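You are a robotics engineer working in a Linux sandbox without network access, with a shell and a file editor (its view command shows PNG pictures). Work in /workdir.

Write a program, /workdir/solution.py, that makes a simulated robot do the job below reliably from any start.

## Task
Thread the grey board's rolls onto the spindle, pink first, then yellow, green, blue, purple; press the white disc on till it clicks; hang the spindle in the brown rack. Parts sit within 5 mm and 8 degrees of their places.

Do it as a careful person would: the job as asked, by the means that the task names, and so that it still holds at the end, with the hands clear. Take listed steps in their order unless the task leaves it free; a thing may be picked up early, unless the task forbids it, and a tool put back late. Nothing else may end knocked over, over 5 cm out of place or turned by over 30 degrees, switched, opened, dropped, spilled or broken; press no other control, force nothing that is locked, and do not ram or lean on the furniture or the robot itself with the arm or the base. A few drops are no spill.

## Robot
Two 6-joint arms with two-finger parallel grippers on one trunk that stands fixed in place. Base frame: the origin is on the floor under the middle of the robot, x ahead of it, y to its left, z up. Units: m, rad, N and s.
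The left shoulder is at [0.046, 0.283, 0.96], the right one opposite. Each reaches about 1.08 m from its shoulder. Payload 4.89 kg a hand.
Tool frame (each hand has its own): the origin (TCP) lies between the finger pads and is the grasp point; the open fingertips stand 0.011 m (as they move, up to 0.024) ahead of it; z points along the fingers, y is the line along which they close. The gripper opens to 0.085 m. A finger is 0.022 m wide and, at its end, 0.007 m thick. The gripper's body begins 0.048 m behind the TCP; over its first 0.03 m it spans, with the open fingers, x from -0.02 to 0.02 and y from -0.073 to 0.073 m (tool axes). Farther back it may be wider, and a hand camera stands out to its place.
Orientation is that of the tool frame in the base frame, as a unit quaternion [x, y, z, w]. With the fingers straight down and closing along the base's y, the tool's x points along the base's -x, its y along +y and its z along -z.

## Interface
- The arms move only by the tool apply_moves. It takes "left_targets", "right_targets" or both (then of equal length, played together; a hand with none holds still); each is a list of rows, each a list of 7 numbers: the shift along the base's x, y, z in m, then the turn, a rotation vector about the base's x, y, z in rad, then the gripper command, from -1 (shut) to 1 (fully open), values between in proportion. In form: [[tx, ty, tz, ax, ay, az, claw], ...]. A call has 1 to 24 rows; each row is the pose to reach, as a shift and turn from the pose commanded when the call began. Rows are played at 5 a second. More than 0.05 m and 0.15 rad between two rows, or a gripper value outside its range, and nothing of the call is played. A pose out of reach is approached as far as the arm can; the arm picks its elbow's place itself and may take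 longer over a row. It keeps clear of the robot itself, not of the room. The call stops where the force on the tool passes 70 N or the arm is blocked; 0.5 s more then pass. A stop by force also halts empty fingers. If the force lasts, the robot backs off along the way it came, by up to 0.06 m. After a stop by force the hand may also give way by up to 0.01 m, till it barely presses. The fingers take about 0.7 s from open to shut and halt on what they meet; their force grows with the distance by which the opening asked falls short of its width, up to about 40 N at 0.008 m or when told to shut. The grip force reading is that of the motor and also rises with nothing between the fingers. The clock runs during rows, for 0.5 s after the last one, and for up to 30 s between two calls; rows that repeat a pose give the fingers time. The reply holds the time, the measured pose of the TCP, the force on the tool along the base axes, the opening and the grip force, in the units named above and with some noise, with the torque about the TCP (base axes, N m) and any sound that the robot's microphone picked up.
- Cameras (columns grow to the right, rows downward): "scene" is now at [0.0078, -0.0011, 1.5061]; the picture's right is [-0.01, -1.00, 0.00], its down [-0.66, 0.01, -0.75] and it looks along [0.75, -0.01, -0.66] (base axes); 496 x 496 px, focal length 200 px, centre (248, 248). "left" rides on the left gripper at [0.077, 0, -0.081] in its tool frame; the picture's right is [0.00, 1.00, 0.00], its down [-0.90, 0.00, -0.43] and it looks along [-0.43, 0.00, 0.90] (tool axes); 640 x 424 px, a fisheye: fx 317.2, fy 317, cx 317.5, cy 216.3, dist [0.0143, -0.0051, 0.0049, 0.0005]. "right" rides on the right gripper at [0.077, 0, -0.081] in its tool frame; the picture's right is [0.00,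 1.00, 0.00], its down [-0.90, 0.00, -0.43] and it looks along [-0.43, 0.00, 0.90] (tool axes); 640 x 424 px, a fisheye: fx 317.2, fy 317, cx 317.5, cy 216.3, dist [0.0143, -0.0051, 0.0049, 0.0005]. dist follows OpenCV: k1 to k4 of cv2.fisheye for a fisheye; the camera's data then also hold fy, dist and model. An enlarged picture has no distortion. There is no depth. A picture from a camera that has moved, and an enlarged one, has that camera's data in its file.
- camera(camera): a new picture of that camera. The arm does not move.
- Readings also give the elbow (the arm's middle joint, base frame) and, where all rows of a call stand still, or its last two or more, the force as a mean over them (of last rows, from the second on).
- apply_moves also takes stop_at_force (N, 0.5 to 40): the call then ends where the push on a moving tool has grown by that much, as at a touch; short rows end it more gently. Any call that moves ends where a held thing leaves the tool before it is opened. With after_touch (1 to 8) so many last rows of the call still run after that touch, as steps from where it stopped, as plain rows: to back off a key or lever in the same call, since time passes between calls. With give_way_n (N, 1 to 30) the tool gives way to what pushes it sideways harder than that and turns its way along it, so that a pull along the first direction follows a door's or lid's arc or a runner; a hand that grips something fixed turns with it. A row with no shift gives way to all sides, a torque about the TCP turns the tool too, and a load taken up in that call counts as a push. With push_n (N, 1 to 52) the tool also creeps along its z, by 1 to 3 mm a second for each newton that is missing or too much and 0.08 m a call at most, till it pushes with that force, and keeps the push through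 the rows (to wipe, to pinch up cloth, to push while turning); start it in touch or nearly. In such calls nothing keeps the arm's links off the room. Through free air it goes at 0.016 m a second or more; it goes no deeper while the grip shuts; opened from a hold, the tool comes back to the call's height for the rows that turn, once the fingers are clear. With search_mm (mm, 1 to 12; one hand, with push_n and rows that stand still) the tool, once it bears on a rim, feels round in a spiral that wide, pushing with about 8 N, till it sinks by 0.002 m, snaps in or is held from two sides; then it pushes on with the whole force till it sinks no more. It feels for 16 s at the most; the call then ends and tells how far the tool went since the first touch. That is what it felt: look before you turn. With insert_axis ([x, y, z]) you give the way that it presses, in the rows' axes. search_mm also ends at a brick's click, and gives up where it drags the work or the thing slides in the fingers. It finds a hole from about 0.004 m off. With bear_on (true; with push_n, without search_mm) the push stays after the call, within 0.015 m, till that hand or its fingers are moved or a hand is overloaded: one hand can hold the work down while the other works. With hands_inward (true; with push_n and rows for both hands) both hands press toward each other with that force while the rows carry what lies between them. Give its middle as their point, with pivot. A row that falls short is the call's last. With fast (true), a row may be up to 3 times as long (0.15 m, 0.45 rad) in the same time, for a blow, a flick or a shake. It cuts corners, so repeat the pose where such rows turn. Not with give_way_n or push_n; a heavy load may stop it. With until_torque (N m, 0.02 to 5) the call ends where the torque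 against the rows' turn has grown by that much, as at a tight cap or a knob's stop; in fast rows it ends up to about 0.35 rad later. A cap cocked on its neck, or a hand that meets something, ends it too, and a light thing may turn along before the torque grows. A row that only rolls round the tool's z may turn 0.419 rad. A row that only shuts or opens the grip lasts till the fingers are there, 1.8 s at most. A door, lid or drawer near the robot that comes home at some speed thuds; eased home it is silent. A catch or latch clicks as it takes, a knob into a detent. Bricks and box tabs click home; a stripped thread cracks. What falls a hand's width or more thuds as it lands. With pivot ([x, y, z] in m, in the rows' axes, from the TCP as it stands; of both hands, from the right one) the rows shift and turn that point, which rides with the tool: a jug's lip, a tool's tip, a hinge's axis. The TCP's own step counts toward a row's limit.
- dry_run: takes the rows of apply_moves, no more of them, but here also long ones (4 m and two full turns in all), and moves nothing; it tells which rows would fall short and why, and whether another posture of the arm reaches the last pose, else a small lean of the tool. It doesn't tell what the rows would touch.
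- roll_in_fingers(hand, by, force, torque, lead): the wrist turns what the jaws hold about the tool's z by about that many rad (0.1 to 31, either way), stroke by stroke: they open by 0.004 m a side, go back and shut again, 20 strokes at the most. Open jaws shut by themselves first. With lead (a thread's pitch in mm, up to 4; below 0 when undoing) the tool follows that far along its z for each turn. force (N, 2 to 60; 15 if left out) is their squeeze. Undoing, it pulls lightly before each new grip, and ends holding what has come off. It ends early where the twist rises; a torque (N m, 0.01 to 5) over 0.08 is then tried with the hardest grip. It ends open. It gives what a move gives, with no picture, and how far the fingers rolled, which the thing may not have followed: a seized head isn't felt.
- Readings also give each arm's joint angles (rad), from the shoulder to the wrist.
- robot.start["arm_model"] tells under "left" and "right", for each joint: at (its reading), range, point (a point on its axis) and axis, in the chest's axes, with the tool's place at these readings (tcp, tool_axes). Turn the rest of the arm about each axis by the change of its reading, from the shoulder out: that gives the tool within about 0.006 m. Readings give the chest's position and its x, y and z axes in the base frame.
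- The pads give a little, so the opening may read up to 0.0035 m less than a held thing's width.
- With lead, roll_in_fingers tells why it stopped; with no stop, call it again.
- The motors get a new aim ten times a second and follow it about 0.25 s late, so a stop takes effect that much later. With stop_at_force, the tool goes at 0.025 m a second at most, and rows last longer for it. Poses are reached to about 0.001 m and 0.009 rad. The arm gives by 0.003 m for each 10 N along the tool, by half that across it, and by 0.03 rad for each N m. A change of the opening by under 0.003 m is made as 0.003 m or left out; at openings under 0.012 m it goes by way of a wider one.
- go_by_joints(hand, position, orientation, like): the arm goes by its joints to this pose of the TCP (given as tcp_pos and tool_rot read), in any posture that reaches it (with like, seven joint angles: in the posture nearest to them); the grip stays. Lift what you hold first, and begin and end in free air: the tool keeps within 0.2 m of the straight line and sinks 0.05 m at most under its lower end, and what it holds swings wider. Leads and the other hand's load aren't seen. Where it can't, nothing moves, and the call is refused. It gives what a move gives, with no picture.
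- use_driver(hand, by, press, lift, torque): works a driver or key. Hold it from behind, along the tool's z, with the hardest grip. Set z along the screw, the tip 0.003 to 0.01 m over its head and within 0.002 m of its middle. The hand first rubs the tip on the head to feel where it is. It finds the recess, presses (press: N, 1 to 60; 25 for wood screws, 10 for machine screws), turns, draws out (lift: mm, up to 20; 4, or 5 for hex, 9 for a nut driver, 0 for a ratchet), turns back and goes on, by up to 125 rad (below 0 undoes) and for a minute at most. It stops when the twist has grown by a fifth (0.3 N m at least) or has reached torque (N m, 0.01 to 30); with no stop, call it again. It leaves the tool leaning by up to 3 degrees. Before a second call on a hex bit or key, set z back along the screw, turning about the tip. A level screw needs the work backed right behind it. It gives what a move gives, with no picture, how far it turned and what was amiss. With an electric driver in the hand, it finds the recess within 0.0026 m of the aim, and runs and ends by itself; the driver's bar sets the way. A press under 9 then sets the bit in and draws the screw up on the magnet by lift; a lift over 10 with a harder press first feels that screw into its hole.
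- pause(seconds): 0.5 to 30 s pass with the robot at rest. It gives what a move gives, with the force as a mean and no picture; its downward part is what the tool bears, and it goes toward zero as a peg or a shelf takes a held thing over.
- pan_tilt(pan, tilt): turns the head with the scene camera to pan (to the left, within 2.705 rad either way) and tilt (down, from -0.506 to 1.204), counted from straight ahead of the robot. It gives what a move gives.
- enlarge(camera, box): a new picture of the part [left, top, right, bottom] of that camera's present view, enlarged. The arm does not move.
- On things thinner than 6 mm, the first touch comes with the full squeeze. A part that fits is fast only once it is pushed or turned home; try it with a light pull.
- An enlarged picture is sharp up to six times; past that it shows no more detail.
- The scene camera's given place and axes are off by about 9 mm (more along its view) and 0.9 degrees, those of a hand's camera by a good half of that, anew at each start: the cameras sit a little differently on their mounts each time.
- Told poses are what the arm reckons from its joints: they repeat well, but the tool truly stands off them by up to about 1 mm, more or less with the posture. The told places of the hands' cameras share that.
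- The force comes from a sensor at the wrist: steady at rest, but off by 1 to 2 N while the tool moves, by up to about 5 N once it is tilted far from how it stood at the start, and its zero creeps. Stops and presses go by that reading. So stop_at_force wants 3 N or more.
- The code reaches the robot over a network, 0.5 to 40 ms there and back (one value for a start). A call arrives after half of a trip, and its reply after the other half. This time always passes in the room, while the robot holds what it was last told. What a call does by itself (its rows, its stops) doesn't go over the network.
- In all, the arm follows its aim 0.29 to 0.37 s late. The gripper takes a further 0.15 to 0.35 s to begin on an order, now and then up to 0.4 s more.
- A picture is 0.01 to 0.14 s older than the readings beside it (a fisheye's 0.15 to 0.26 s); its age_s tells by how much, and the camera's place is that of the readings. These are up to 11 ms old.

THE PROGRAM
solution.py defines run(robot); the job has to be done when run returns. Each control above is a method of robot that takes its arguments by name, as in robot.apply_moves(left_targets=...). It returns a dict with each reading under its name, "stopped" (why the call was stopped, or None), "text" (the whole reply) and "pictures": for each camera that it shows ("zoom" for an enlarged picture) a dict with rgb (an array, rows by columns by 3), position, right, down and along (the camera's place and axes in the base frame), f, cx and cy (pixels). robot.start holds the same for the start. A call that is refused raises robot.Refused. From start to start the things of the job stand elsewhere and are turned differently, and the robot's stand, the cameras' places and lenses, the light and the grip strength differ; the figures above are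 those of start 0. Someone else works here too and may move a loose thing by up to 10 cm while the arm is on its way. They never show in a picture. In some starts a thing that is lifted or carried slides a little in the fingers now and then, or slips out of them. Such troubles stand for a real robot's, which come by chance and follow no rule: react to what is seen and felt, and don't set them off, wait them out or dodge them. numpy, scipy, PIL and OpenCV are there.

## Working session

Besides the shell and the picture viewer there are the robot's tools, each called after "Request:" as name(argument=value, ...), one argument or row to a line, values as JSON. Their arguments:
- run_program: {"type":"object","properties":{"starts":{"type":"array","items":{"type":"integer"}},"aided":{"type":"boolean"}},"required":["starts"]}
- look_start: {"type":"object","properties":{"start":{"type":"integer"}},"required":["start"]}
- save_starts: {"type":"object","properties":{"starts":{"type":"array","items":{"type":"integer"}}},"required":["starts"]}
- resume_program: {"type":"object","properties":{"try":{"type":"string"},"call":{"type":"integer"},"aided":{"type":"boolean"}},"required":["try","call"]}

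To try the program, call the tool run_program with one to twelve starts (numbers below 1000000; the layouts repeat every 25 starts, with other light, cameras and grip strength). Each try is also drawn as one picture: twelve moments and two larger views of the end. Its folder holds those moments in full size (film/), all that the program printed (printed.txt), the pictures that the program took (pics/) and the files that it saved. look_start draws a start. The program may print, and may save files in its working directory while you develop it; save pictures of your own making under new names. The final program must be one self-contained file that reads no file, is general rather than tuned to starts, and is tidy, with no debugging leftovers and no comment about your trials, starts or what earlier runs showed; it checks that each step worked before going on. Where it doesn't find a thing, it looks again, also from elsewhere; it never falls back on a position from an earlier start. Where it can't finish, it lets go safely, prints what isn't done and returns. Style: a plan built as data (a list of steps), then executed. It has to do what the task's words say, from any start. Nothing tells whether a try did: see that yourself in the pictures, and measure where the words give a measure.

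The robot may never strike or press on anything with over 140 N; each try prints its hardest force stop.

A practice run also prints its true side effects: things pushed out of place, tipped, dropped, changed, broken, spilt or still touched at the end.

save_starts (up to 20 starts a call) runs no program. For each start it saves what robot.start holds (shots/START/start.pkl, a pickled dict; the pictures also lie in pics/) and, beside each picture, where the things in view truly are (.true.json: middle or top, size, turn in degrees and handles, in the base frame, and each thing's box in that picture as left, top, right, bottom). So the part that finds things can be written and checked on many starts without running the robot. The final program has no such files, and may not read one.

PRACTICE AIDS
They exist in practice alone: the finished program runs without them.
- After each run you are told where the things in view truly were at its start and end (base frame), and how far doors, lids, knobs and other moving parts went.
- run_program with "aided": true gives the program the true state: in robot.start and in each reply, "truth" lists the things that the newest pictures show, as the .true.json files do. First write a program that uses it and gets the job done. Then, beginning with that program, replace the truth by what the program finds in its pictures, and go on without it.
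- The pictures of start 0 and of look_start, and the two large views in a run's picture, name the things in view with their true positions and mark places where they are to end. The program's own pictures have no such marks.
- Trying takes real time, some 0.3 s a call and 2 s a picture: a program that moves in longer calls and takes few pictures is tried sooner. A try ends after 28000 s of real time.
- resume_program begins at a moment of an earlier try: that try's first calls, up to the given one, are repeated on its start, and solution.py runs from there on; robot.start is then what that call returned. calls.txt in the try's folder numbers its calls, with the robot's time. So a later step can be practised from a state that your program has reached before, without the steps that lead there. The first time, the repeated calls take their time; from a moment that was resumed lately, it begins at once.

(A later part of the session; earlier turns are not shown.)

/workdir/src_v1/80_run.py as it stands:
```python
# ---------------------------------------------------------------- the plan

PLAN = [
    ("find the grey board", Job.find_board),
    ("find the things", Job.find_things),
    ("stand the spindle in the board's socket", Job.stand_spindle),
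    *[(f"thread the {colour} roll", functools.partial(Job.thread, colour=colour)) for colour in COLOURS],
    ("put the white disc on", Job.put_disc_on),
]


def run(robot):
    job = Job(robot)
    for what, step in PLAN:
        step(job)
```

```bash
cd /workdir; cat src/70_job.py src/80_run.py src/90_debug.py
```

```text
# ---------------------------------------------------------------- the job's skills

SURVEY = [  # from the board's middle: ahead and outward; the hand's heading outward, its lean; the distance
    (0.00, 0.00, -25, 5, 0.38), (-0.03, 0.19, 0, 5, 0.36), (0.00, 0.21, 70, -5, 0.31),
    (0.02, 0.17, 0, -20, 0.35), (0.13, 0.06, -15, 15, 0.34), (0.00, 0.10, -80, 0, 0.32),
]
WIDER_SURVEY = [
    (-0.12, 0.08, 0, -15, 0.32), (-0.08, 0.33, 30, 0, 0.34), (0.12, 0.33, 30, 10, 0.34), (0.22, 0.12, 0, 25, 0.34),
]
CLOSE_UPS = [(0, 0, -40, 0, 0.3), (0, 0, 40, -10, 0.3)]
SPOTS_AHEAD = [(0.75, 0.12), (0.75, 0.4), (0.95, 0.2), (0.55, 0.2)]   # where each hand looks for the board
TIPS = [(0.3, 0, 0), (-0.3, 0, 0), (0, 0.3, 0), (0, -0.3, 0)]
NUDGES = np.array([(0, 0, 0), (0, 0, 0), (1.5, 0, 0), (-1.5, 0, 0), (0, 1.5, 0), (0, -1.5, 0)]) * MM
TOUCH, HARDEST_PRESS = 5, 52   # N


class Job:
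    """What is known about the things, and the skills that move them."""

    def __init__(self, robot):
        self.hands = [Hand(robot, "left"), Hand(robot, "right")]
        self.board = None
        self.shapes = {name: SHAPES[name] for name in ("rack", "spindle", *COLOURS, "disc", "socket")}
        self.things = {}     # those that are at rest in a known place, by name

    def others(self, *names):
        return [thing for thing in self.things.values() if thing.name not in names]

    def space(self):
        return Space(self.board, self.things.values())

    # ---- moving about

    def travel(self, hand, goal):
        for leg in self.space().route(hand, goal):
            hand.follow(leg)

    def park(self, hand):
        goal = frame((0.47, 0.48 * hand.side, 1.05), tool_axes(0, 0))
        if np.linalg.norm((goal - hand.aim)[:3, 3]) > 0.01:
            self.travel(hand, goal)

    def make_way(self, hand):
        self.park(self.hands[hand is self.hands[0]])

    def pictures_from(self, target, viewpoints, subject=None):
        """Pictures round a target from each viewpoint by the right hand, then mirrored by the left."""
        views = []
        for hand, (ahead, outward, heading, lean, distance) in itertools.product(self.hands[::-1], viewpoints):
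            aim = target + (ahead, outward * hand.side, 0)
            pose = viewpoint(self.space(), hand, aim, heading * hand.side, lean, distance)
            if pose is not None:
                self.make_way(hand)
                self.travel(hand, pose)
                views.append(hand.look_at(subject, 0.02) if subject else hand.look(self.board))
        return views

    # ---- looking

    def find_board(self):
        self.board = Thing("board", SHAPES["board"], frame((0.8, 0, DESK_HEIGHT + BOARD_THICKNESS)))
        views = []
        for ahead, outward in SPOTS_AHEAD:
            views += self.pictures_from(DESK_HEIGHT * UP, [(ahead, outward, 0, -5, 0.4)])
            if board := find_board(views):
                self.board = board
                return
        raise Trouble("the grey board is not to be seen")

    def take_stock(self):
        """Looks over the whole board with both hands and finds every thing."""
        views = self.pictures_from(self.board.place, SURVEY)
        for hand in self.hands:
            calibrate_on_pads([view for view in views if view.correction is hand.correction][:4])
        calibrate(views, [self.board], (8, 8, 6, 6, 4, 4, 3, 3, 2, 2, 1.5, 1, 1))
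        found = {name: track(thing, views, self.others(name), turns=TIPS) for name, thing in self.things.items()}
        self.things = {name: thing for name, thing in found.items() if thing}
        if self.seek(views, 0.06) and self.seek(views, 0.15):
            views += self.pictures_from(self.board.place, WIDER_SURVEY)
            if self.seek(views, 0.15) and (missing := self.seek(views, 0.3)):
                raise Trouble(f"not to be seen: {', '.join(missing)}")
        calibrate(views, [self.board, *self.things.values()], (2, 1.5, 1.5, 1, 1, 1))
        for name, thing in self.things.items():
            resting = settled(thing, self.board)
            if angle_between(resting.axis, thing.axis) < 0.12:
                self.things[name] = thing.turned(rotvec_of(turn_between(thing.axis, resting.axis)))

    def seek(self, views, margin):
        """Searches for the things whose places are not known; returns the names of those still missing."""
        for name in [name for name in self.shapes if name not in self.things]:
            others = self.others()
            for fit, held in search(Thing(name, self.shapes[name], np.eye(4)), views, self.board, others, margin):
                if held <= PLAIN:
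                    fit = track(fit, self.pictures_from(fit.middle, CLOSE_UPS, fit), others, TIPS)
                if fit:
                    self.things[name] = fit
                    break
        return [name for name in self.shapes if name not in self.things]

    def check(self, hand, name, turns=None):
        """Takes a close look at a thing that is at rest, and notes where it is."""
        thing, others = self.things[name], self.others(name)
        if hand.load:
            others.append(hand.load.at(hand.pose @ hand.load.pose))
        found = track(thing, [hand.look_at(thing)], others, turns)
        if found is None:
            raise Trouble(f"the {name} is not where it was")
        self.things[name] = found
        return found

    def check_load(self, hand):
        """Sees how the load lies in the fingers."""
        load = hand.load.at(hand.pose @ hand.load.pose)
        view = hand.look_at(load)
        load = track(load, [view], self.others(), np.outer((-0.25, 0.25, -0.5, 0.5), view.tool[:3, 1]))
        if load is None:
            raise Trouble(f"the {hand.load.name} does not show in the fingers")
        hand.load = load.at(inverse(view.tool) @ load.pose)

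    # ---- picking up and putting down

    def come_to(self, name, hand, grip, pose):
        """Brings the hand before a thing and looks at it; returns the tool's pose for the grip."""
        back = frame(-grip.standoff * UP)
        self.make_way(hand)
        hand.grip(grip.width + 2 * grip.gap)
        self.travel(hand, self.things[name].pose @ pose @ back)
        thing = self.check(hand, name, TIPS)
        if grasp_room(self.space(), hand.side, thing, grip, thing.pose @ pose, -9) < -1:
            raise Trouble(f"the {name} lies otherwise than it seemed")
        hand.move(thing.pose @ pose @ back)
        return thing.pose @ pose

    def pick_up(self, name, hand, grip, pose):
        grasp = self.come_to(name, hand, grip, pose)
        before = hand.aim
        if hand.feel(grasp, TOUCH + 1) > 1.5 * MM:
            hand.move(before)
            raise Trouble(f"the fingers met something on their way to the {name}")
        hand.grip(grip.width - 8 * MM)
        if abs(hand.opening - grip.width) > 4 * MM:
            hand.grip(grip.width + 2 * grip.gap)
            hand.move(before)
            raise Trouble(f"the fingers did not close on the {name}")
        thing = self.things.pop(name)
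        hand.load = thing.at(inverse(hand.pose) @ thing.pose)
        hand.move(shifted(hand.aim, 0.025 * UP))
        return hand

    def shift(self, name, grips, seat):
        """Lays a thing down afresh, where one of the grips can take it to its seat."""
        thing, rest = self.things[name], self.space().without(name)
        places = (pose for pose in resting_places(rest, thing)
                  if self.choose(thing.at(self.board.pose @ pose), grips, seat))
        halt = Seat(self.board, list(itertools.islice(places, 8)), 0.02, 0.02)
        if name == "spindle":
            grips = BARE_SHIFTING_GRIPS if len(thing.solids) == 1 else LOADED_SHIFTING_GRIPS
        choice = self.choose(thing, grips, halt)
        if choice is None:
            raise Trouble(f"neither hand can take the {name} as it lies")
        hand = self.pick_up(name, *choice)
        self.lay_down(hand, halt)
        self.check(hand, name, TIPS)

    def choose(self, thing, grips, seat):
        return choose_grasp(Space(self.board, [thing, *self.others(thing.name)]), self.hands, thing, grips, seat)

    def seating(self, hand, seat):
        _, seating = best_seating(self.space(), hand.side, hand.load, hand.opening, seat, 0)
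        if seating is None:
            raise Trouble(f"the {hand.load.name} cannot be set down as it is held")
        return seating

    def lay_down(self, hand, halt):
        home = self.board.pose @ self.seating(hand, halt) @ inverse(hand.load.pose)
        self.travel(hand, shifted(home, halt.entry * UP))
        hand.feel(shifted(home, -12 * MM * UP), TOUCH)
        self.let_go(hand, hand.pose @ hand.load.pose, UP)

    def insert(self, hand, seat):
        """Lines the load up with its seat by sight, lowers it in by feel and lets go."""
        for nudge in NUDGES:
            seating = self.seating(hand, seat)
            mouth = shifted(seat.host.pose @ seating @ inverse(hand.load.pose), seat.entry * seat.host.axis)
            self.travel(hand, viewing_pose(self.space(), hand, mouth, seat.host))
            self.check_load(hand)
            seat.host = self.check(hand, seat.host.name)
            home, axis = seat.host.pose @ frame(nudge) @ seating @ inverse(hand.load.pose), seat.host.axis
            hand.move(shifted(home, seat.entry * axis))
            if hand.feel(shifted(home, -1.5 * MM * axis), TOUCH) < seat.leeway + 1.5 * MM:
                return self.let_go(hand, seat.host.pose @ seating, axis)
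            hand.move(shifted(home, seat.entry * axis))
        raise Trouble(f"the {hand.load.name} does not go home on the {seat.host.name}")

    def let_go(self, hand, resting, direction):
        thing, hand.load = hand.load.at(resting), None
        self.things[thing.name] = thing
        hand.grip(hand.opening + 2 * RELEASE_GAP + MM)
        hand.move(way_out(self.space(), hand, direction))

    def put(self, name, grips, seat):
        """Gets a thing into its seat, unless it is there, and sees that it is."""
        if seat.holds(self.things[name]):
            return
        choice = self.choose(self.things[name], grips, seat)
        if choice is None:
            self.shift(name, grips, seat)
            choice = self.choose(self.things[name], grips, seat)
        if choice is None:
            raise Trouble(f"neither hand can take the {name} to the {seat.host.name}")
        hand = self.pick_up(name, *choice)
        self.insert(hand, seat)
        if not seat.holds(self.check(hand, name)):
            raise Trouble(f"the {name} does not sit right on the {seat.host.name}")

    def mount(self, name, solid):
        """From here on the thing counts as a part of the spindle."""
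        del self.shapes[name], self.things[name]
        self.shapes["spindle"] = [*self.shapes["spindle"], solid]
        self.things["spindle"] = Thing("spindle", self.shapes["spindle"], self.things["spindle"].pose)

    def put_loads_down(self):
        for hand in self.hands:
            if hand.load:
                self.lay_down(hand, Seat(self.board, resting_places(self.space(), hand.load), 0.02, 0.02))

    # ---- the steps

    def socket_seat(self):
        return Seat(self.things["socket"], [frame((SOCKET_HEIGHT - PIN_LENGTH) * UP)], PIN_LENGTH + 5 * MM, 3.5 * MM)

    def stand_spindle(self):
        self.put("spindle", BARE_GRIPS, self.socket_seat())

    def thread(self, colour):
        lift = FLANGE_TOP + COLOURS.index(colour) * ROLL_WIDTH
        seat = ring_seat(self.things["spindle"], self.things[colour], lift, DISC_SEAT - 8 * MM - lift)
        self.put(colour, ROLL_GRIPS, seat)
        self.mount(colour, roll_shape(colour, lift / MM))

    def set_disc_on(self):
        for hand in self.hands:
            hand.sounds.clear()
        self.put("disc", DISC_GRIPS, ring_seat(self.things["spindle"], self.things["disc"], DISC_SEAT, 8 * MM))
        self.mount("disc", disc_shape(DISC_SEAT / MM))

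    def clicked(self):
        return any("snap" in sound or "click" in sound for hand in self.hands for sound in hand.sounds)

    def press_disc(self):
        choice = self.choose(self.things["spindle"], PRESSING_GRIPS, None)
        if choice is None:
            raise Trouble("neither hand can press on the disc")
        hand = choice[0]
        over = self.come_to("spindle", *choice)
        hand.move(over)
        if not 0 < hand.feel(shifted(over, -9 * MM * UP), TOUCH) < 8 * MM:
            raise Trouble("the fingertips do not find the disc where it should be")
        hand.press(-UP, HARDEST_PRESS, self.clicked)
        hand.move(way_out(self.space(), hand, UP))
        if not self.clicked():
            raise Trouble("the disc does not click")

    def hang_spindle(self):
        middle = (PIN_LENGTH + DISC_SEAT + DISC_WIDTH) / 2
        poses = [frame((-way * middle, 0, HANG_HEIGHT), turn((0, way * np.pi / 2, 0))) for way in (1, -1)]
        self.put("spindle", LOADED_GRIPS, Seat(self.things["rack"], poses, 0.046, 5 * MM))

    def clear_hands(self):
        self.put_loads_down()
        for hand in self.hands:
            self.park(hand)


# ---------------------------------------------------------------- the plan

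PLAN = [  # what is done, the skill that does it, and whether a new look round comes before another attempt
    ("find the grey board", Job.find_board, False),
    ("find the things", Job.take_stock, False),
    ("stand the spindle in the board's socket", Job.stand_spindle, True),
    *[(f"thread the {colour} roll", functools.partial(Job.thread, colour=colour), True) for colour in COLOURS],
    ("set the white disc on", Job.set_disc_on, True),
    ("press the disc till it clicks", Job.press_disc, True),
    ("hang the spindle in the rack", Job.hang_spindle, True),
    ("take the hands away", Job.clear_hands, False),
]
ATTEMPTS = 6


def carry_out(robot, job, what, skill, look_again):
    """Returns whether the step was done."""
    for attempt in range(ATTEMPTS):
        try:
            if attempt and look_again:
                job.put_loads_down()
                job.take_stock()
            skill(job)
            return True
        except (Trouble, robot.Refused) as trouble:
            print(f"{what}: {trouble}")
    return False


def run(robot):
    job = Job(robot)
    for done, step in enumerate(PLAN):
        if not carry_out(robot, job, *step):
            carry_out(robot, job, *PLAN[-1])
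            print("not done:", "; ".join(what for what, *_ in PLAN[done:-1] or PLAN[-1:]))
            return
    print("done")




# ================================================================ DEV ONLY
import pickle, time, traceback
_LOG = []; _N = [0]; _TRUTH = {}; _JOB = []; _KEEP = []; _FIRST = {}; _REST = set()
def _say(*a): _LOG.append(' '.join(str(x) for x in a))
def _mm(v): return np.round(np.asarray(v) * 1000, 1).tolist()
def _short(k): return k.split()[0] if 'washi roll' in k else {'end disc':'disc','wooden spindle':'spindle','walnut tape rack':'rack'}.get(k)
class _Spy:
    def __init__(s, robot): s.r = robot; s.start = robot.start; s.Refused = robot.Refused; s.n = 0
    def __getattr__(s, name):
        def call(**k):
            r = getattr(s.r, name)(**k); s.n += 1
            for t in r.get('truth') or []:
                n = _short(t['name']); j = _JOB[0]
                if n in _TRUTH and n in j.things and n in _REST:
                    d = np.array(t['centre']) - _TRUTH[n][1]['centre']
                    if np.abs(d).max() > .0015 or abs(t['tilt'] - _TRUTH[n][1]['tilt']) > 2 or n == 'rack' and abs(t['yaw'] - _TRUTH[n][1]['yaw']) > 1.5: _say(f"!! [{_TRUTH[n][0]}-{s.n}] SHIFT {n} {_mm(d)} yaw {t['yaw'] - _TRUTH[n][1]['yaw']} tilt {t['tilt']}")
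                (_REST.add if n in j.things else _REST.discard)(n)
                if _short(t['name']): _TRUTH[_short(t['name'])] = (s.n, t); _FIRST.setdefault(_short(t['name']), t)
            odd = {q: r[q] for q in r if 'sound' in q or 'heard' in q or 'mic' in q}
            if r.get('stopped') or odd or 'click' in r['text'] or 'thud' in r['text']: _say(f'  [{s.n}] {name} stopped={str(r.get("stopped")).replace("the force on the tool changed by as much as was asked", "TOUCH")[:44 if "as much as was asked" in str(r.get("stopped")) else 300]}', odd)
            return r
        return call
_fit = fit_edges; _LAST = []
def fit_edges(thing, views, others, slack, spread, *a):
    r = _fit(thing, views, others, slack, spread, *a); _LAST.append(r); return r
def _overlay(view, things, others, name):
    im = view.rgb[..., ::-1].copy()
    for t in things:
        for o in outlines_of(t, [view], others):
            for (u, v), k in zip(view.project(to_world(t.pose, o.points)), o.match(t.pose, .5 * MM).merit):
                cv2.circle(im, (int(u * 16), int(v * 16)), 22, (0, 255, 0) if k > .2 else (0, 0, 255), -1, cv2.LINE_AA, 4)
    cv2.imwrite(name, im)
def _truth(t, n=None):
    if t.name not in _TRUTH: return ''
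    k, tr = _TRUTH[t.name]
    return f"true@{k} {_mm(t.middle - tr['centre'])} tilt {np.degrees(angle_between(t.axis, UP)):.1f}/{tr['tilt']}"
_track = track
def track(thing, views, others, *a, **k):
    _LAST.clear(); r = _track(thing, views, others, *a, **k); t, held = ([f for f in _LAST if f[0] is r] or [max(_LAST, key=lambda f: f[1])])[0]; _N[0] += 1
    _say(f'  [{_JOB[1].n}] track#{_N[0]} {thing.name} sup {held:.2f} n{len(_LAST)} moved {_mm(t.middle - thing.middle)} turned {np.degrees(angle_between(t.axis, thing.axis)):.1f}', _truth(t), '' if r else 'LOST')
    if len(views) == 1:
        _overlay(views[0], [t], others, f'dbg_{_N[0]:02d}_{thing.name}.jpg')
        _KEEP.append((_N[0], _pack(views[0]), [(x.name, len(x.solids), x.pose) for x in (thing, t, *others)], a, k, _TRUTH.get(thing.name)))
    return r
_search = search
def search(thing, views, *a, **k):
    _LAST.clear(); r = _search(thing, views, *a, **k)
    _say(f'  search {thing.name}', sorted([round(h, 2) for _, h in _LAST])[::-1][:4], 'NONE' if not r else f'at {_mm(r[0][0].middle)} ' + _truth(r[0][0]))
    return r
_vinit = View.__init__
def _vi(self, picture, place, correction, opening, *a, **k):
    _vinit(self, picture, place, correction, opening, *a, **k); self._args = (picture, place, correction, opening)
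View.__init__ = _vi
def _pack(v):
    p, place, c, w = v._args
    return ({**p, 'rgb': cv2.imencode('.png', p['rgb'])[1]}, place, 'left' if c is _JOB[0].hands[0].correction else 'right', c.copy(), w, v.mat_colour)
def _wrap(cls, name, after=None, before=None):
    f = getattr(cls, name)
    def g(self, *a, **k):
        if before: before(self, *a, **k)
        r = f(self, *a, **k)
        if after: after(self, r, *a, **k)
        return r
    setattr(cls, name, g)
_wrap(Hand, 'feel', lambda h, r, goal, force, **k: _say(f'  [{_JOB[1].n}] feel short {r * 1000:.1f} off {_mm((h.pose - goal)[:3, 3])} F {h.force.round(1).tolist()}'))
_wrap(Hand, 'grip', lambda h, r, w: _say(f'  [{_JOB[1].n}] grip {h.name} {w * 1000:.1f} -> {h.opening * 1000:.1f} {h.reading[h.name + "_finger_force"]}N'))
_wrap(Hand, 'press', lambda h, r, *a: _say(f'  [{_JOB[1].n}] pressed'))
_SURVEYS = []
_wrap(Job, 'pictures_from', lambda j, r, *a, **k: _SURVEYS.append([_pack(v) for v in r]))
_choose = choose_grasp
def choose_grasp(space, hands, thing, grips, seat):
    r = _choose(space, hands, thing, grips, seat)
    if thing is _JOB[0].things.get(thing.name): _say('  grasp', thing.name, r and f'{r[0].name} lean {np.degrees(np.arctan2(-r[1].pose[2, 0], -r[1].pose[2, 2])):.0f} cost {r[1].cost:.2f}'); return r
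_tinit = Trouble.__init__
def _ti(self, *a): _tinit(self, *a); _say(f'!! [{_JOB[1].n}] TROUBLE', *a)
Trouble.__init__ = _ti
_jinit = Job.__init__
def _ji(self, robot): _JOB[:] = [self, robot]; _jinit(self, robot)
Job.__init__ = _ji
def _step(what, step):
    def g(job): _say(f'== [{_JOB[1].n}] {what}'); return step(job)
    return g
PLAN = [(p[0], _step(p[0], p[1]), *p[2:]) for p in PLAN]
_run = run
def run(robot):
    t0 = time.process_time()
    try:
        _run(_Spy(robot))
        if '_extra' in globals(): _extra(*_JOB)
    except Exception as e:
        _say(traceback.format_exc()[-900:] if not isinstance(e, Trouble) else ''); print('EXC', repr(e)[:150])
    _say('cpu', round(time.process_time() - t0), 'calls', _JOB[1].n, [_mm(h.correction) for h in _JOB[0].hands])
    open('log.txt', 'w').write('\n'.join(_LOG) + '\n')
    pickle.dump(dict(surveys=_SURVEYS, tracks=_KEEP, truth=_TRUTH, first=_FIRST, things=[(x.name, len(x.solids), x.pose) for x in _JOB[0].things.values()], board=_JOB[0].board.pose), open('dbg.pkl', 'wb'))
```

```bash
cd /workdir; cat src/30_vision.py src/35_find.py
```

```text
# ---------------------------------------------------------------- pictures

class View:
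    """One picture with its camera. The hand's calibration corrects the told place and axes."""

    def __init__(self, picture, tool, correction, opening, mat_colour=None):
        self.rgb = picture["rgb"]
        self.focal = np.array([picture["f"], picture.get("fy", picture["f"])], float)
        self.centre = np.array([picture["cx"], picture["cy"]], float)
        self.distortion = picture.get("dist")
        self.tool = tool
        self.told = self.tool @ CAMERA_MOUNT
        self.correction = correction
        self.fingers = Thing("fingers", finger_solids(opening), self.tool)
        self.pads = Thing("pads", pad_solids(opening), self.tool @ frame(axes=turn(UP * np.pi / 2)))
        self.mat_colour = np.full(3, 100.0) if mat_colour is None else mat_colour
        self._blurred = {}
        self._open = np.ones(self.rgb.shape[:2], np.uint8)
        for solid in self.fingers.solids:
            corners = np.vstack([points for points, _ in solid.edges(None, 4 * MM)])
            self.cover(to_world(tool, corners[corners[:, 2] > -0.07]))

    @property
    def pose(self):
        return self.told @ frame(self.correction[:3], turn(self.correction[3:6]))

    @property
    def eye(self):
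        return to_world(self.told, self.correction[:3])

    def _bend(self, angle):
        return 1 + sum(k * angle ** (2 * i + 2) for i, k in enumerate(self.distortion))

    def project(self, points):
        p, focal = to_local(self.pose, points), self.focal * (1 + self.correction[6])
        if self.distortion is None:
            return p[..., :2] / np.maximum(p[..., 2:], 1e-4) * focal + self.centre
        off = np.hypot(p[..., :1], p[..., 1:2]) + 1e-12
        angle = np.arctan2(off, p[..., 2:])
        return p[..., :2] / off * angle * self._bend(angle) * focal + self.centre

    def shows(self, pixels, border=3):
        size = np.array(self.rgb.shape[1::-1])
        within = np.all((pixels > border) & (pixels < size - 1 - border), axis=-1)
        if self.distortion is not None:
            within &= np.linalg.norm(pixels - self.centre, axis=-1) < 1.05 * self.focal[0]
        return within

    def cover(self, points):
        """Marks the part of the picture that these points span as hidden."""
        cv2.fillConvexPoly(self._open, cv2.convexHull(self.project(points).astype(np.int32)), 0)

    def sees(self, pixels):
        """Which pixels lie in the picture and clear of the fingers."""
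        return self.shows(pixels) & (sample(self._open, pixels) > 0)

    def unblocked(self, points, things):
        """Which points the camera sees past these things."""
        ahead = np.cumsum(np.linspace(0.7, 8, 44)) * MM
        probes = points[:, None] + unit(self.eye - points)[:, None] * ahead[:, None]
        free = np.ones(len(points), bool)
        for thing in things:
            free[free] = thing.distance(probes[free], 0).min(axis=1) > -0.15 * MM
        return free

    def tones(self, blur):
        """Brightness and two colour differences, on a scale that exposure hardly changes."""
        blur = round(2 ** (round(2 * np.log2(max(blur, 0.7))) / 2), 2)
        if blur not in self._blurred:
            smooth = cv2.GaussianBlur(self.rgb.astype(np.float32), (0, 0), blur)
            self._blurred[blur] = cv2.transform(np.log(smooth + 25), TONE_MIX)
        return self._blurred[blur], blur

    def balance(self, board):
        """Takes the board's grey mat as the measure of light and colour."""
        pixels = self.project(to_world(board.pose, grid_points((-0.1, -0.27, 0), (0.1, 0.27, 0), 6 * MM)))
        pixels = pixels[self.sees(pixels)]
        if len(pixels) > 150:
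            self.mat_colour = np.median(sample(self.rgb, pixels), axis=0)

    def likeness(self, tint):
        """For each pixel, from 0 to 1, how well it has that tint."""
        if tint == "hole":
            pits = cv2.morphologyEx(self.tones(1)[0][..., 0], cv2.MORPH_BLACKHAT, np.ones((21, 21), np.uint8))
            return np.clip(pits / 0.25 - 0.2, 0, 1)
        balanced = cv2.GaussianBlur(self.rgb, (0, 0), 0.7) * (0.4 / (self.mat_colour + 1))
        hue, saturation, value = cv2.split(cv2.cvtColor(balanced.astype(np.float32), cv2.COLOR_RGB2HSV))
        wanted, spread, *ranges = TINTS[tint]
        likeness = np.exp(-(((hue - wanted + 180) % 360 - 180) / spread) ** 4 / 2)
        for level, (low, high) in zip((saturation, value), ranges):
            likeness *= np.clip(0.5 + np.minimum(level - low, high - level) / 0.1, 0, 1)
        return likeness


TONE_MIX = np.array([[0.33, 0.34, 0.33], [0.8, -0.8, 0], [0.4, 0.4, -0.8]], np.float32)


def sample(image, pixels):
    pixels = np.asarray(pixels, np.float32)
    flat = pixels.reshape(-1, 2)
    flat = np.pad(flat, ((0, -len(flat) % 256), (0, 0))).reshape(-1, 256, 2)
    values = cv2.remap(image, flat, None, cv2.INTER_LINEAR, borderMode=cv2.BORDER_REPLICATE)
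    values = values.reshape(-1, *image.shape[2:])[:pixels.size // 2]
    return values.reshape(pixels.shape[:-1] + image.shape[2:])


# ---------------------------------------------------------------- fitting shapes to edges

FAINT_EDGE = 0.06


class Outline:
    """The edges of a thing that one view shows, kept in the thing's own frame."""

    def __init__(self, thing, view, others=()):
        self.view = view
        others = [] if thing is view.pads else [*others, view.fingers]
        self.pixel = np.linalg.norm(view.eye - thing.middle) / view.focal[0]
        points, tangents = thing.edges(view.eye, max(1.5 * MM, 4 * self.pixel), loose=False)
        pixels, among_fingers = view.project(points), np.linalg.norm(points - view.eye, axis=1) < 0.17
        keep = view.sees(pixels) | view.shows(pixels) & among_fingers
        keep &= np.abs(np.sum(unit(points - view.eye) * tangents, axis=1)) < 0.97
        keep[keep] = view.unblocked(points[keep], [thing, *others])
        self.points = to_local(thing.pose, points[keep])
        self.tangents = tangents[keep] @ thing.pose[:3, :3]

    def trace(self, pose):
        """The edge points, their pixels, the direction across the edge, and how far a shift moves it."""
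        tiny = 1e-5
        points = to_world(pose, self.points)
        pixels = self.view.project(points)
        slopes = np.stack([self.view.project(points + tiny * e) - pixels for e in np.eye(3)], -1) / tiny
        across = unit(np.einsum("nij,nj->ni", slopes, self.tangents @ pose[:3, :3].T))[:, ::-1] * [1, -1]
        return points, pixels, across, np.einsum("ni,nij->nj", across, slopes)

    def votes(self, pose, shifts, blur):
        """For each shift of the thing, how much of its outline then lies on an edge."""
        points, _, across, _ = self.trace(pose)
        image, blur = self.view.tones(blur / self.pixel)
        pixels = self.view.project(points + shifts[:, None])
        contrast = np.linalg.norm(sample(image, pixels + blur * across) - sample(image, pixels - blur * across), axis=-1)
        return np.sum(contrast / (contrast + 2 * FAINT_EDGE), axis=1)

    def match(self, pose, reach):
        """Looks across each edge, up to reach, for the picture's own edge."""
        points, pixels, across, answer = self.trace(pose)
        span = max(reach / self.pixel, 1.5)
        image, blur = self.view.tones(min(span / 3, 4))
        count = int(np.ceil(span / (0.7 * blur)))
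        offsets = np.arange(-count - 3, count + 4) * 0.7 * blur
        spots = pixels[:, None] + offsets[:, None] * across[:, None]
        along = across[:, None, ::-1] * [1, -1]
        profile = sum(sample(image, spots + k * 1.5 * blur * along) for k in (-1, 0, 1)) / 3
        contrast = np.linalg.norm(profile[:, 4:] - profile[:, :-4], axis=-1)
        before, here, after = contrast[:, :-2], contrast[:, 1:-1], contrast[:, 2:]
        strength = np.where((here >= before) & (here > after), here / (here + FAINT_EDGE), 0) ** 2
        offsets = offsets[3:-3] + 0.35 * blur * (after - before) / np.maximum(
            2 * here - before - after, 1e-6).clip(min=np.abs(after - before))
        merit = strength * np.exp(-(offsets / span) ** 2)
        best = np.arange(len(points)), merit.argmax(axis=1)
        zoom = np.sum(across * (pixels - self.view.centre), axis=1)
        return Match(points, answer, zoom, offsets[best], merit[best], span)


@dataclass
class Match:
    points: np.ndarray
    answer: np.ndarray   # pixels across the edge for each metre that the point shifts
    zoom: np.ndarray     # the same for a change of the focal length by its own size
    miss: np.ndarray     # pixels to the picture's edge
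    merit: np.ndarray    # 0 where there is no edge, 1 on a strong one
    span: float          # the reach in pixels

    def pose_rows(self, origin):
        return np.hstack([self.answer, np.cross(self.points - origin, self.answer)])

    def equations(self, rows):
        weighted = rows.T * self.merit / self.span ** 2
        return weighted @ rows, weighted @ self.miss


def outlines_of(thing, views, others=()):
    outlines = (Outline(thing, view, others) for view in views)
    return [outline for outline in outlines if len(outline.points) >= 12]


def support(thing, outlines):
    """The share of a thing's outline that lies on edges, to within what the cameras' aim is good for."""
    reaches = [max(0.0035 * np.linalg.norm(outline.view.eye - thing.middle), 0.5 * MM) for outline in outlines]
    merits = [outline.match(thing.pose, reach).merit for outline, reach in zip(outlines, reaches)]
    return float(np.concatenate(merits).mean()) if merits else 0.0


def refine(thing, outlines, slack, reaches):
    """Moves a thing onto the edges in its views; slack is how far each of its six ways may give."""
    pose, gone = thing.pose.copy(), np.zeros(6)
    prior = 1 / np.square(slack)
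    for reach in reaches:
        spin = np.append(np.zeros(3), pose[:3, 2] * thing.is_round / 1e-4)
        normal, pull = np.diag(prior) + np.outer(spin, spin), -prior * gone
        for outline in outlines:
            match = outline.match(pose, reach * MM)
            more_normal, more_pull = match.equations(match.pose_rows(pose[:3, 3]))
            normal, pull = normal + more_normal, pull + more_pull
        step = np.linalg.solve(normal, pull)
        gone += step
        pose = nudged(pose, step)
    return thing.at(pose)


# ---------------------------------------------------------------- calibrating the hand cameras

FREE = np.array([10 * MM] * 3 + [0.3] * 3)
LEVEL = np.array([10 * MM] * 3 + [1e-4, 1e-4, 0.3])
STEADY = np.array([10 * MM, 10 * MM, 0.8 * MM, 1e-4, 1e-4, 0.3])
RESTING = np.array([10 * MM, 10 * MM, 0.1 * MM, 0.003, 0.003, 0.3])
SETTLING = np.array([MM] * 3 + [0.03] * 3)
CAMERA_SLACK = np.array([4 * MM, 4 * MM, 7 * MM, 0.006, 0.006, 0.006, 0.003])


def calibrate_on_pads(views):
    """Finds the shift of one hand's camera that puts its own finger pads where they show."""
    for spread, step, blur in ((12 * MM, 1.5 * MM, 0.8 * MM), (1.5 * MM, 0.5 * MM, 0.3 * MM)):
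        shifts = grid_points([-spread] * 3, [spread] * 3, step).reshape(-1, 3) * [1, 1, 1.8]
        votes = sum(Outline(view.pads, view).votes(view.pads.pose, -shifts @ view.told[:3, :3].T, blur)
                    for view in views)
        views[0].correction[:3] += shifts[votes.argmax()]


def calibrate(views, things, reaches):
    """Fits the things' poses and the cameras' corrections to all the views at once."""
    cameras = list({id(view.correction): view.correction for view in views}.values())
    poses = 6 * len(things)
    slack = np.concatenate([LEVEL if thing.axis[2] > 0.99999 else FREE for thing in things]
                           + [CAMERA_SLACK] * len(cameras))
    outlines = [(i, outline) for i, thing in enumerate(things)
                for outline in outlines_of(thing, views, things[:i] + things[i + 1:])]
    outlines += [(None, outline) for view in views for outline in outlines_of(view.pads, [view])]
    for reach in reaches:
        normal = np.diag(1 / slack ** 2)
        pull = -normal @ np.concatenate([np.zeros(poses), *cameras])
        for i, outline in outlines:
            view = outline.view
            match = outline.match(view.pads.pose, 0.6 * MM) if i is None else outline.match(things[i].pose, reach * MM)
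            rows = np.zeros((len(match.points), len(slack)))
            if i is not None:
                rows[:, 6 * i:6 * i + 6] = match.pose_rows(things[i].place)
            first = poses + 7 * [camera is view.correction for camera in cameras].index(True)
            rows[:, first:first + 6] = -match.pose_rows(view.eye) @ np.kron(np.eye(2), view.told[:3, :3])
            rows[:, first + 6] = match.zoom
            more_normal, more_pull = match.equations(rows)
            normal, pull = normal + more_normal, pull + more_pull
        step = np.linalg.solve(normal, pull)
        for thing, part in zip(things, step[:poses].reshape(-1, 6)):
            thing.pose = nudged(thing.pose, part)
        for correction, part in zip(cameras, step[poses:].reshape(-1, 7)):
            correction += part


# ---------------------------------------------------------------- finding things

LIKELY = 0.24          # the support from edges that makes a fit worth a closer look
SURE = 0.33            # that shows a thing to be where it is expected
PLAIN = 0.42           # that leaves no doubt
DESK_HEIGHT = 0.75     # where the search for the board starts; the fit measures it


def gathered(views, images, points):
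    """The mean, over the views that see each point, of their images there."""
    total, count = np.zeros(points.shape[:-1], np.float32), np.full(points.shape[:-1], 0.3, np.float32)
    for view, image in zip(views, images):
        pixels = view.project(points)
        seen = view.sees(pixels)
        total += seen * sample(image, pixels)
        count += seen
    return total / count


def find_board(views):
    """The grey oblong, darker than the desk and bluer than the floor."""
    step, height = 4 * MM, DESK_HEIGHT + BOARD_THICKNESS
    grid = grid_points((0.35, -0.8, height), (1.35, 0.8, height), step)[:, :, 0]
    paleness = [view.tones(1)[0] @ np.float32([1, 0, 2.5]) for view in views]
    plan = gathered(views, [np.clip(image - np.median(image), -0.5, 0.5) for image in paleness], grid)
    offsets = grid_points((-0.34, -0.34, 0), (0.34, 0.34, 0), step)[:, :, 0]
    best, board = 0.2, None
    for yaw in np.radians(np.arange(-90, 90, 3)):
        x, y, _ = (offsets @ turn(UP * yaw)).transpose(2, 0, 1)
        sides = [(way * x - 0.114, np.abs(y) < 0.27) for way in (-1, 1)]
        sides += [(way * y - 0.286, np.abs(x) < 0.1) for way in (-1, 1)]
        kernels = [np.sign(beyond) * (np.abs(beyond) < 0.03) * beside for beyond, beside in sides]
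        steps = [cv2.filter2D(plan, -1, np.float32(2 * kernel / np.abs(kernel).sum())) for kernel in kernels]
        response = np.min(steps, axis=0) + np.mean(steps, axis=0)
        peak = np.unravel_index(response.argmax(), response.shape)
        if response[peak] > best:
            best, board = response[peak], Thing("board", SHAPES["board"], frame(grid[peak], turn(UP * yaw)))
    return board


def ground_height(board, points):
    """The height of the board or of the desk under the points."""
    beyond = np.any(np.abs(to_local(board.pose, points)[..., :2]) > board.bounds[1, :2], axis=-1)
    return board.place[2] - BOARD_THICKNESS * beyond


def settled(thing, board):
    """An upright thing as it would rest there: level, or leaning over the board's edge."""
    foot = grid_points(thing.bounds[0] * [1, 1, 0], thing.bounds[1] * [1, 1, 0], MM).reshape(-1, 3)
    foot = foot[thing.at(np.eye(4)).distance(foot) < 0.1 * MM]
    middle, half = thing.middle, thing.bounds[1, 2] / 2
    level = turn_between(thing.axis, UP) @ thing.pose[:3, :3]
    pose = frame(middle, level)
    for _ in range(3):
        spots = to_world(pose, foot)
        heights = ground_height(board, spots)
        normal, height = UP, heights.max()
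        if np.ptp(heights) > 0:
            hull = ConvexHull(np.column_stack([(spots - middle)[:, :2], heights]), qhull_options="QJ")
            facets = hull.equations[hull.equations[:, 2] > 0.5]
            under = facets[np.argmax(facets[:, 3] / facets[:, 2])]
            normal, height = under[:3], -under[3] / under[2]
        middle[2] = height + half / normal[2]
        pose = frame(middle - half * normal, turn_between(UP, normal) @ level)
    return thing.at(pose)


def stencils(thing):
    """For each tint of a thing: points about its middle, weighted + where it shows and - beside that.

    A colourless thing is known by the dark of its hole.
    """
    spots = np.random.default_rng(0).uniform(thing.bounds[0] - 7 * MM, thing.bounds[1] + 7 * MM, (40000, 3))
    radius, top = np.hypot(spots[:, 0], spots[:, 1]), np.abs(spots[:, 2] - thing.bounds[1, 2]) < 1.5 * MM
    masks = {}
    for tint in dict.fromkeys(solid.tint for solid in thing.solids if solid.tint):
        gap = np.min([solid.distance(spots) for solid in thing.solids if solid.tint == tint], axis=0)
        masks[tint] = gap < 0, (gap > 2 * MM) & (gap < 7 * MM) & (spots[:, 2] > 0)
    if not masks:
        masks["hole"] = top & (radius < 4 * MM), top & (radius > 8 * MM) & (radius < 17 * MM)
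    found = {}
    for tint, (inside, beside) in masks.items():
        inside, beside = spots[inside][:150], spots[beside][:200]
        weights = [1 / len(inside)] * len(inside) + [-1 / len(beside)] * len(beside)
        found[tint] = np.vstack([inside, beside]) - thing.bounds.mean(axis=0), np.array(weights)
    return found


def seeds(views, images, patterns, grid):
    """The places in a level grid where a thing's tints look most like it, the likeliest first."""
    step, response = grid[1, 0, 0] - grid[0, 0, 0], 0
    for tint, (points, weights) in patterns.items():
        spun = np.vstack([points @ turn(UP * angle) for angle in np.arange(0, 6.28, 0.2)])
        bins = (np.arange(-30, 32) - 0.5) * step
        kernel = np.histogram2d(spun[:, 0], spun[:, 1], bins, weights=np.resize(weights, len(spun)))[0]
        response += cv2.filter2D(gathered(views, images[tint], grid), -1, np.float32(kernel))
    peaks = (response == ndimage.maximum_filter(response, round(0.05 / step))) & (response > 0.35 * response.max())
    return grid[peaks][np.argsort(-response[peaks])[:10]]


def match_tints(thing, views, images, patterns, ground):
    """Upright and on its side: the poses near a spot of ground where the thing's tints match best."""
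    random, step, size = np.random.default_rng(0), 2.5 * MM, np.ptp(thing.bounds, axis=0).max()
    wide = 0.8 * size + 0.01
    low = ground - (wide, wide, 0.02)
    voxels = grid_points(low, ground + (wide, wide, size + 0.01), step)
    volumes = {tint: gathered(views, images[tint], voxels) for tint in patterns}
    rests = [(np.eye(3), thing.bounds[1, 2] / 2, 0.4), (turn((np.pi / 2, 0, 0)), thing.bounds[1, 0], 1)]
    for axes, height, free in rests[:1] if thing.name in ("socket", "rack") else rests:
        scatter = np.array([0.2 * size, 0.2 * size, free * 4 * MM, free * 0.1, free * 0.1, 3])
        places, turns = ground + [height * UP], Rotation.from_matrix([axes])
        for count in (3000,) + (400,) * 9:
            noise, parents = random.normal(size=(count, 6)) * scatter, random.integers(len(places), size=count)
            places = places[parents] + noise[:, :3]
            turns = Rotation.from_rotvec(noise[:, 3:] * UP) * turns[parents]
            turns = Rotation.from_rotvec(noise[:, 3:] * (1 - UP)) * turns
            scores = 0
            for tint, (points, weights) in patterns.items():
                spots = (points @ turns.as_matrix().transpose(0, 2, 1) + places[:, None] - low) / step
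                scores += ndimage.map_coordinates(volumes[tint], spots.transpose(2, 0, 1), order=1) @ weights
            keep = np.argsort(-scores)[:20]
            places, turns, score = places[keep], turns[keep], scores[keep[0]] / len(patterns)
            scatter = 0.78 * np.minimum(scatter, [0.07 * size, 0.07 * size, 1, 1, 1, 0.25])
        rough = thing.at(frame(places[0], turns[0].as_matrix()) @ frame(-thing.bounds.mean(axis=0)))
        if score > 0.1:
            yield from (rough.turned(yaw * UP) for yaw in ((0,) if thing.is_round else (0, 0.2, -0.2, 0.4, -0.4)))


def guesses(thing, board):
    """The poses from which to fit a thing whose tints matched, each with its slack."""
    if thing.axis[2] < 0.7:
        return [(thing, FREE), (thing.flipped(), FREE)]
    found = []
    for shift in (0, 5 * MM, -5 * MM, 12 * MM, -12 * MM):
        resting = settled(thing.at(shifted(thing.pose, shift * (1 - UP))), board)
        if all(angle_between(resting.axis, other.axis) > 0.1 or abs(resting.place[2] - other.place[2]) > 4 * MM
               for other, _ in found):
            found.append((resting, RESTING))
    return found


def fit_edges(thing, views, others, slack, spreads, settling=0):
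    """The thing moved onto its edges from up to the first of the spreads away, and their support."""
    outlines = outlines_of(thing, views, others)
    if not outlines:
        return thing, 0.0
    for spread in spreads:
        shifts = grid_points([-spread] * 3, [spread] * 3, spread / 5).reshape(-1, 3)
        shifts = shifts[np.abs(shifts[:, 2]) < 2 * slack[2]]
        votes = sum(outline.votes(thing.pose, shifts, spread / 7) for outline in outlines)
        thing = thing.at(shifted(thing.pose, shifts[votes.argmax()]))
    thing = refine(thing, outlines, slack, (3, 2.5, 2, 2, 1.5))
    outlines = outlines_of(thing, views, others)
    thing = refine(thing, outlines, np.maximum(slack, settling), (1.5, 1, 1, 0.7, 0.5, 0.5, 0.3, 0.3))
    return thing, support(thing, outlines)


def search(thing, views, board, others, margin):
    """Looks for a thing on the board and up to margin beyond it; gives its likeliest fits with their support."""
    patterns = stencils(thing)
    images = {tint: [view.likeness(tint) for view in views] for tint in patterns}
    reach = np.abs(board.pose[:3, :3]) @ (board.bounds[1] + (margin, margin, 0))
    grid = grid_points(board.place - reach, board.place + reach, 2.5 * MM)[:, :, 0]
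    lift = min(thing.bounds[1, 2], 14 * MM) * UP
    grid[..., 2] = ndimage.uniform_filter(ground_height(board, grid), 15)
    spreads = (20 * MM, 7 * MM) if thing.name in ("rack", "spindle") else (10 * MM,)
    found = []
    for seed in seeds(views, images, patterns, grid + lift):
        if any(other.distance(seed[None])[0] < 0 for other in others):
            continue
        best = thing, 0
        for rough in match_tints(thing, views, images, patterns, seed - lift):
            fits = [fit_edges(guess, views, others, slack, spreads, SETTLING) for guess, slack in guesses(rough, board)]
            best = max([best, *fits], key=lambda fit: fit[1])
            if best[1] > PLAIN:
                return [best]
        found.append(best)
    return sorted((fit for fit in found if fit[1] > LIKELY), key=lambda fit: -fit[1])[:3]


def has_tint(roll, views, others):
    """Whether what the views show of a roll has its colour."""
    points, weights = stencils(roll)[roll.name]
    points = roll.middle + points[weights > 0] @ roll.pose[:3, :3].T
    shares = [[0]]
    for view in views:
        pixels = view.project(points[view.unblocked(points, others)])
        if view.sees(pixels).any():
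            shares.append(sample(view.likeness(roll.name), pixels[view.sees(pixels)]))
    return np.concatenate(shares).mean() > 0.1


def track(thing, views, others, turns=None):
    """The thing fitted near where it was; None if it is gone.

    Given turns, it may also have tipped: a little, or by about one of them.
    """
    best, held = fit_edges(thing, views, others, STEADY, [5 * MM], 0 if turns is None else SETTLING)
    starts = [] if turns is None else [thing, *map(thing.turned, turns)]
    for start in starts:
        other, more = fit_edges(start, views, others, FREE, [5 * MM if start is thing else 10 * MM])
        if more > 1.06 * held:
            best, held = other, more
        if held > PLAIN:
            break
    return best if held > SURE and (thing.name not in COLOURS or has_tint(best, views, others)) else None
```

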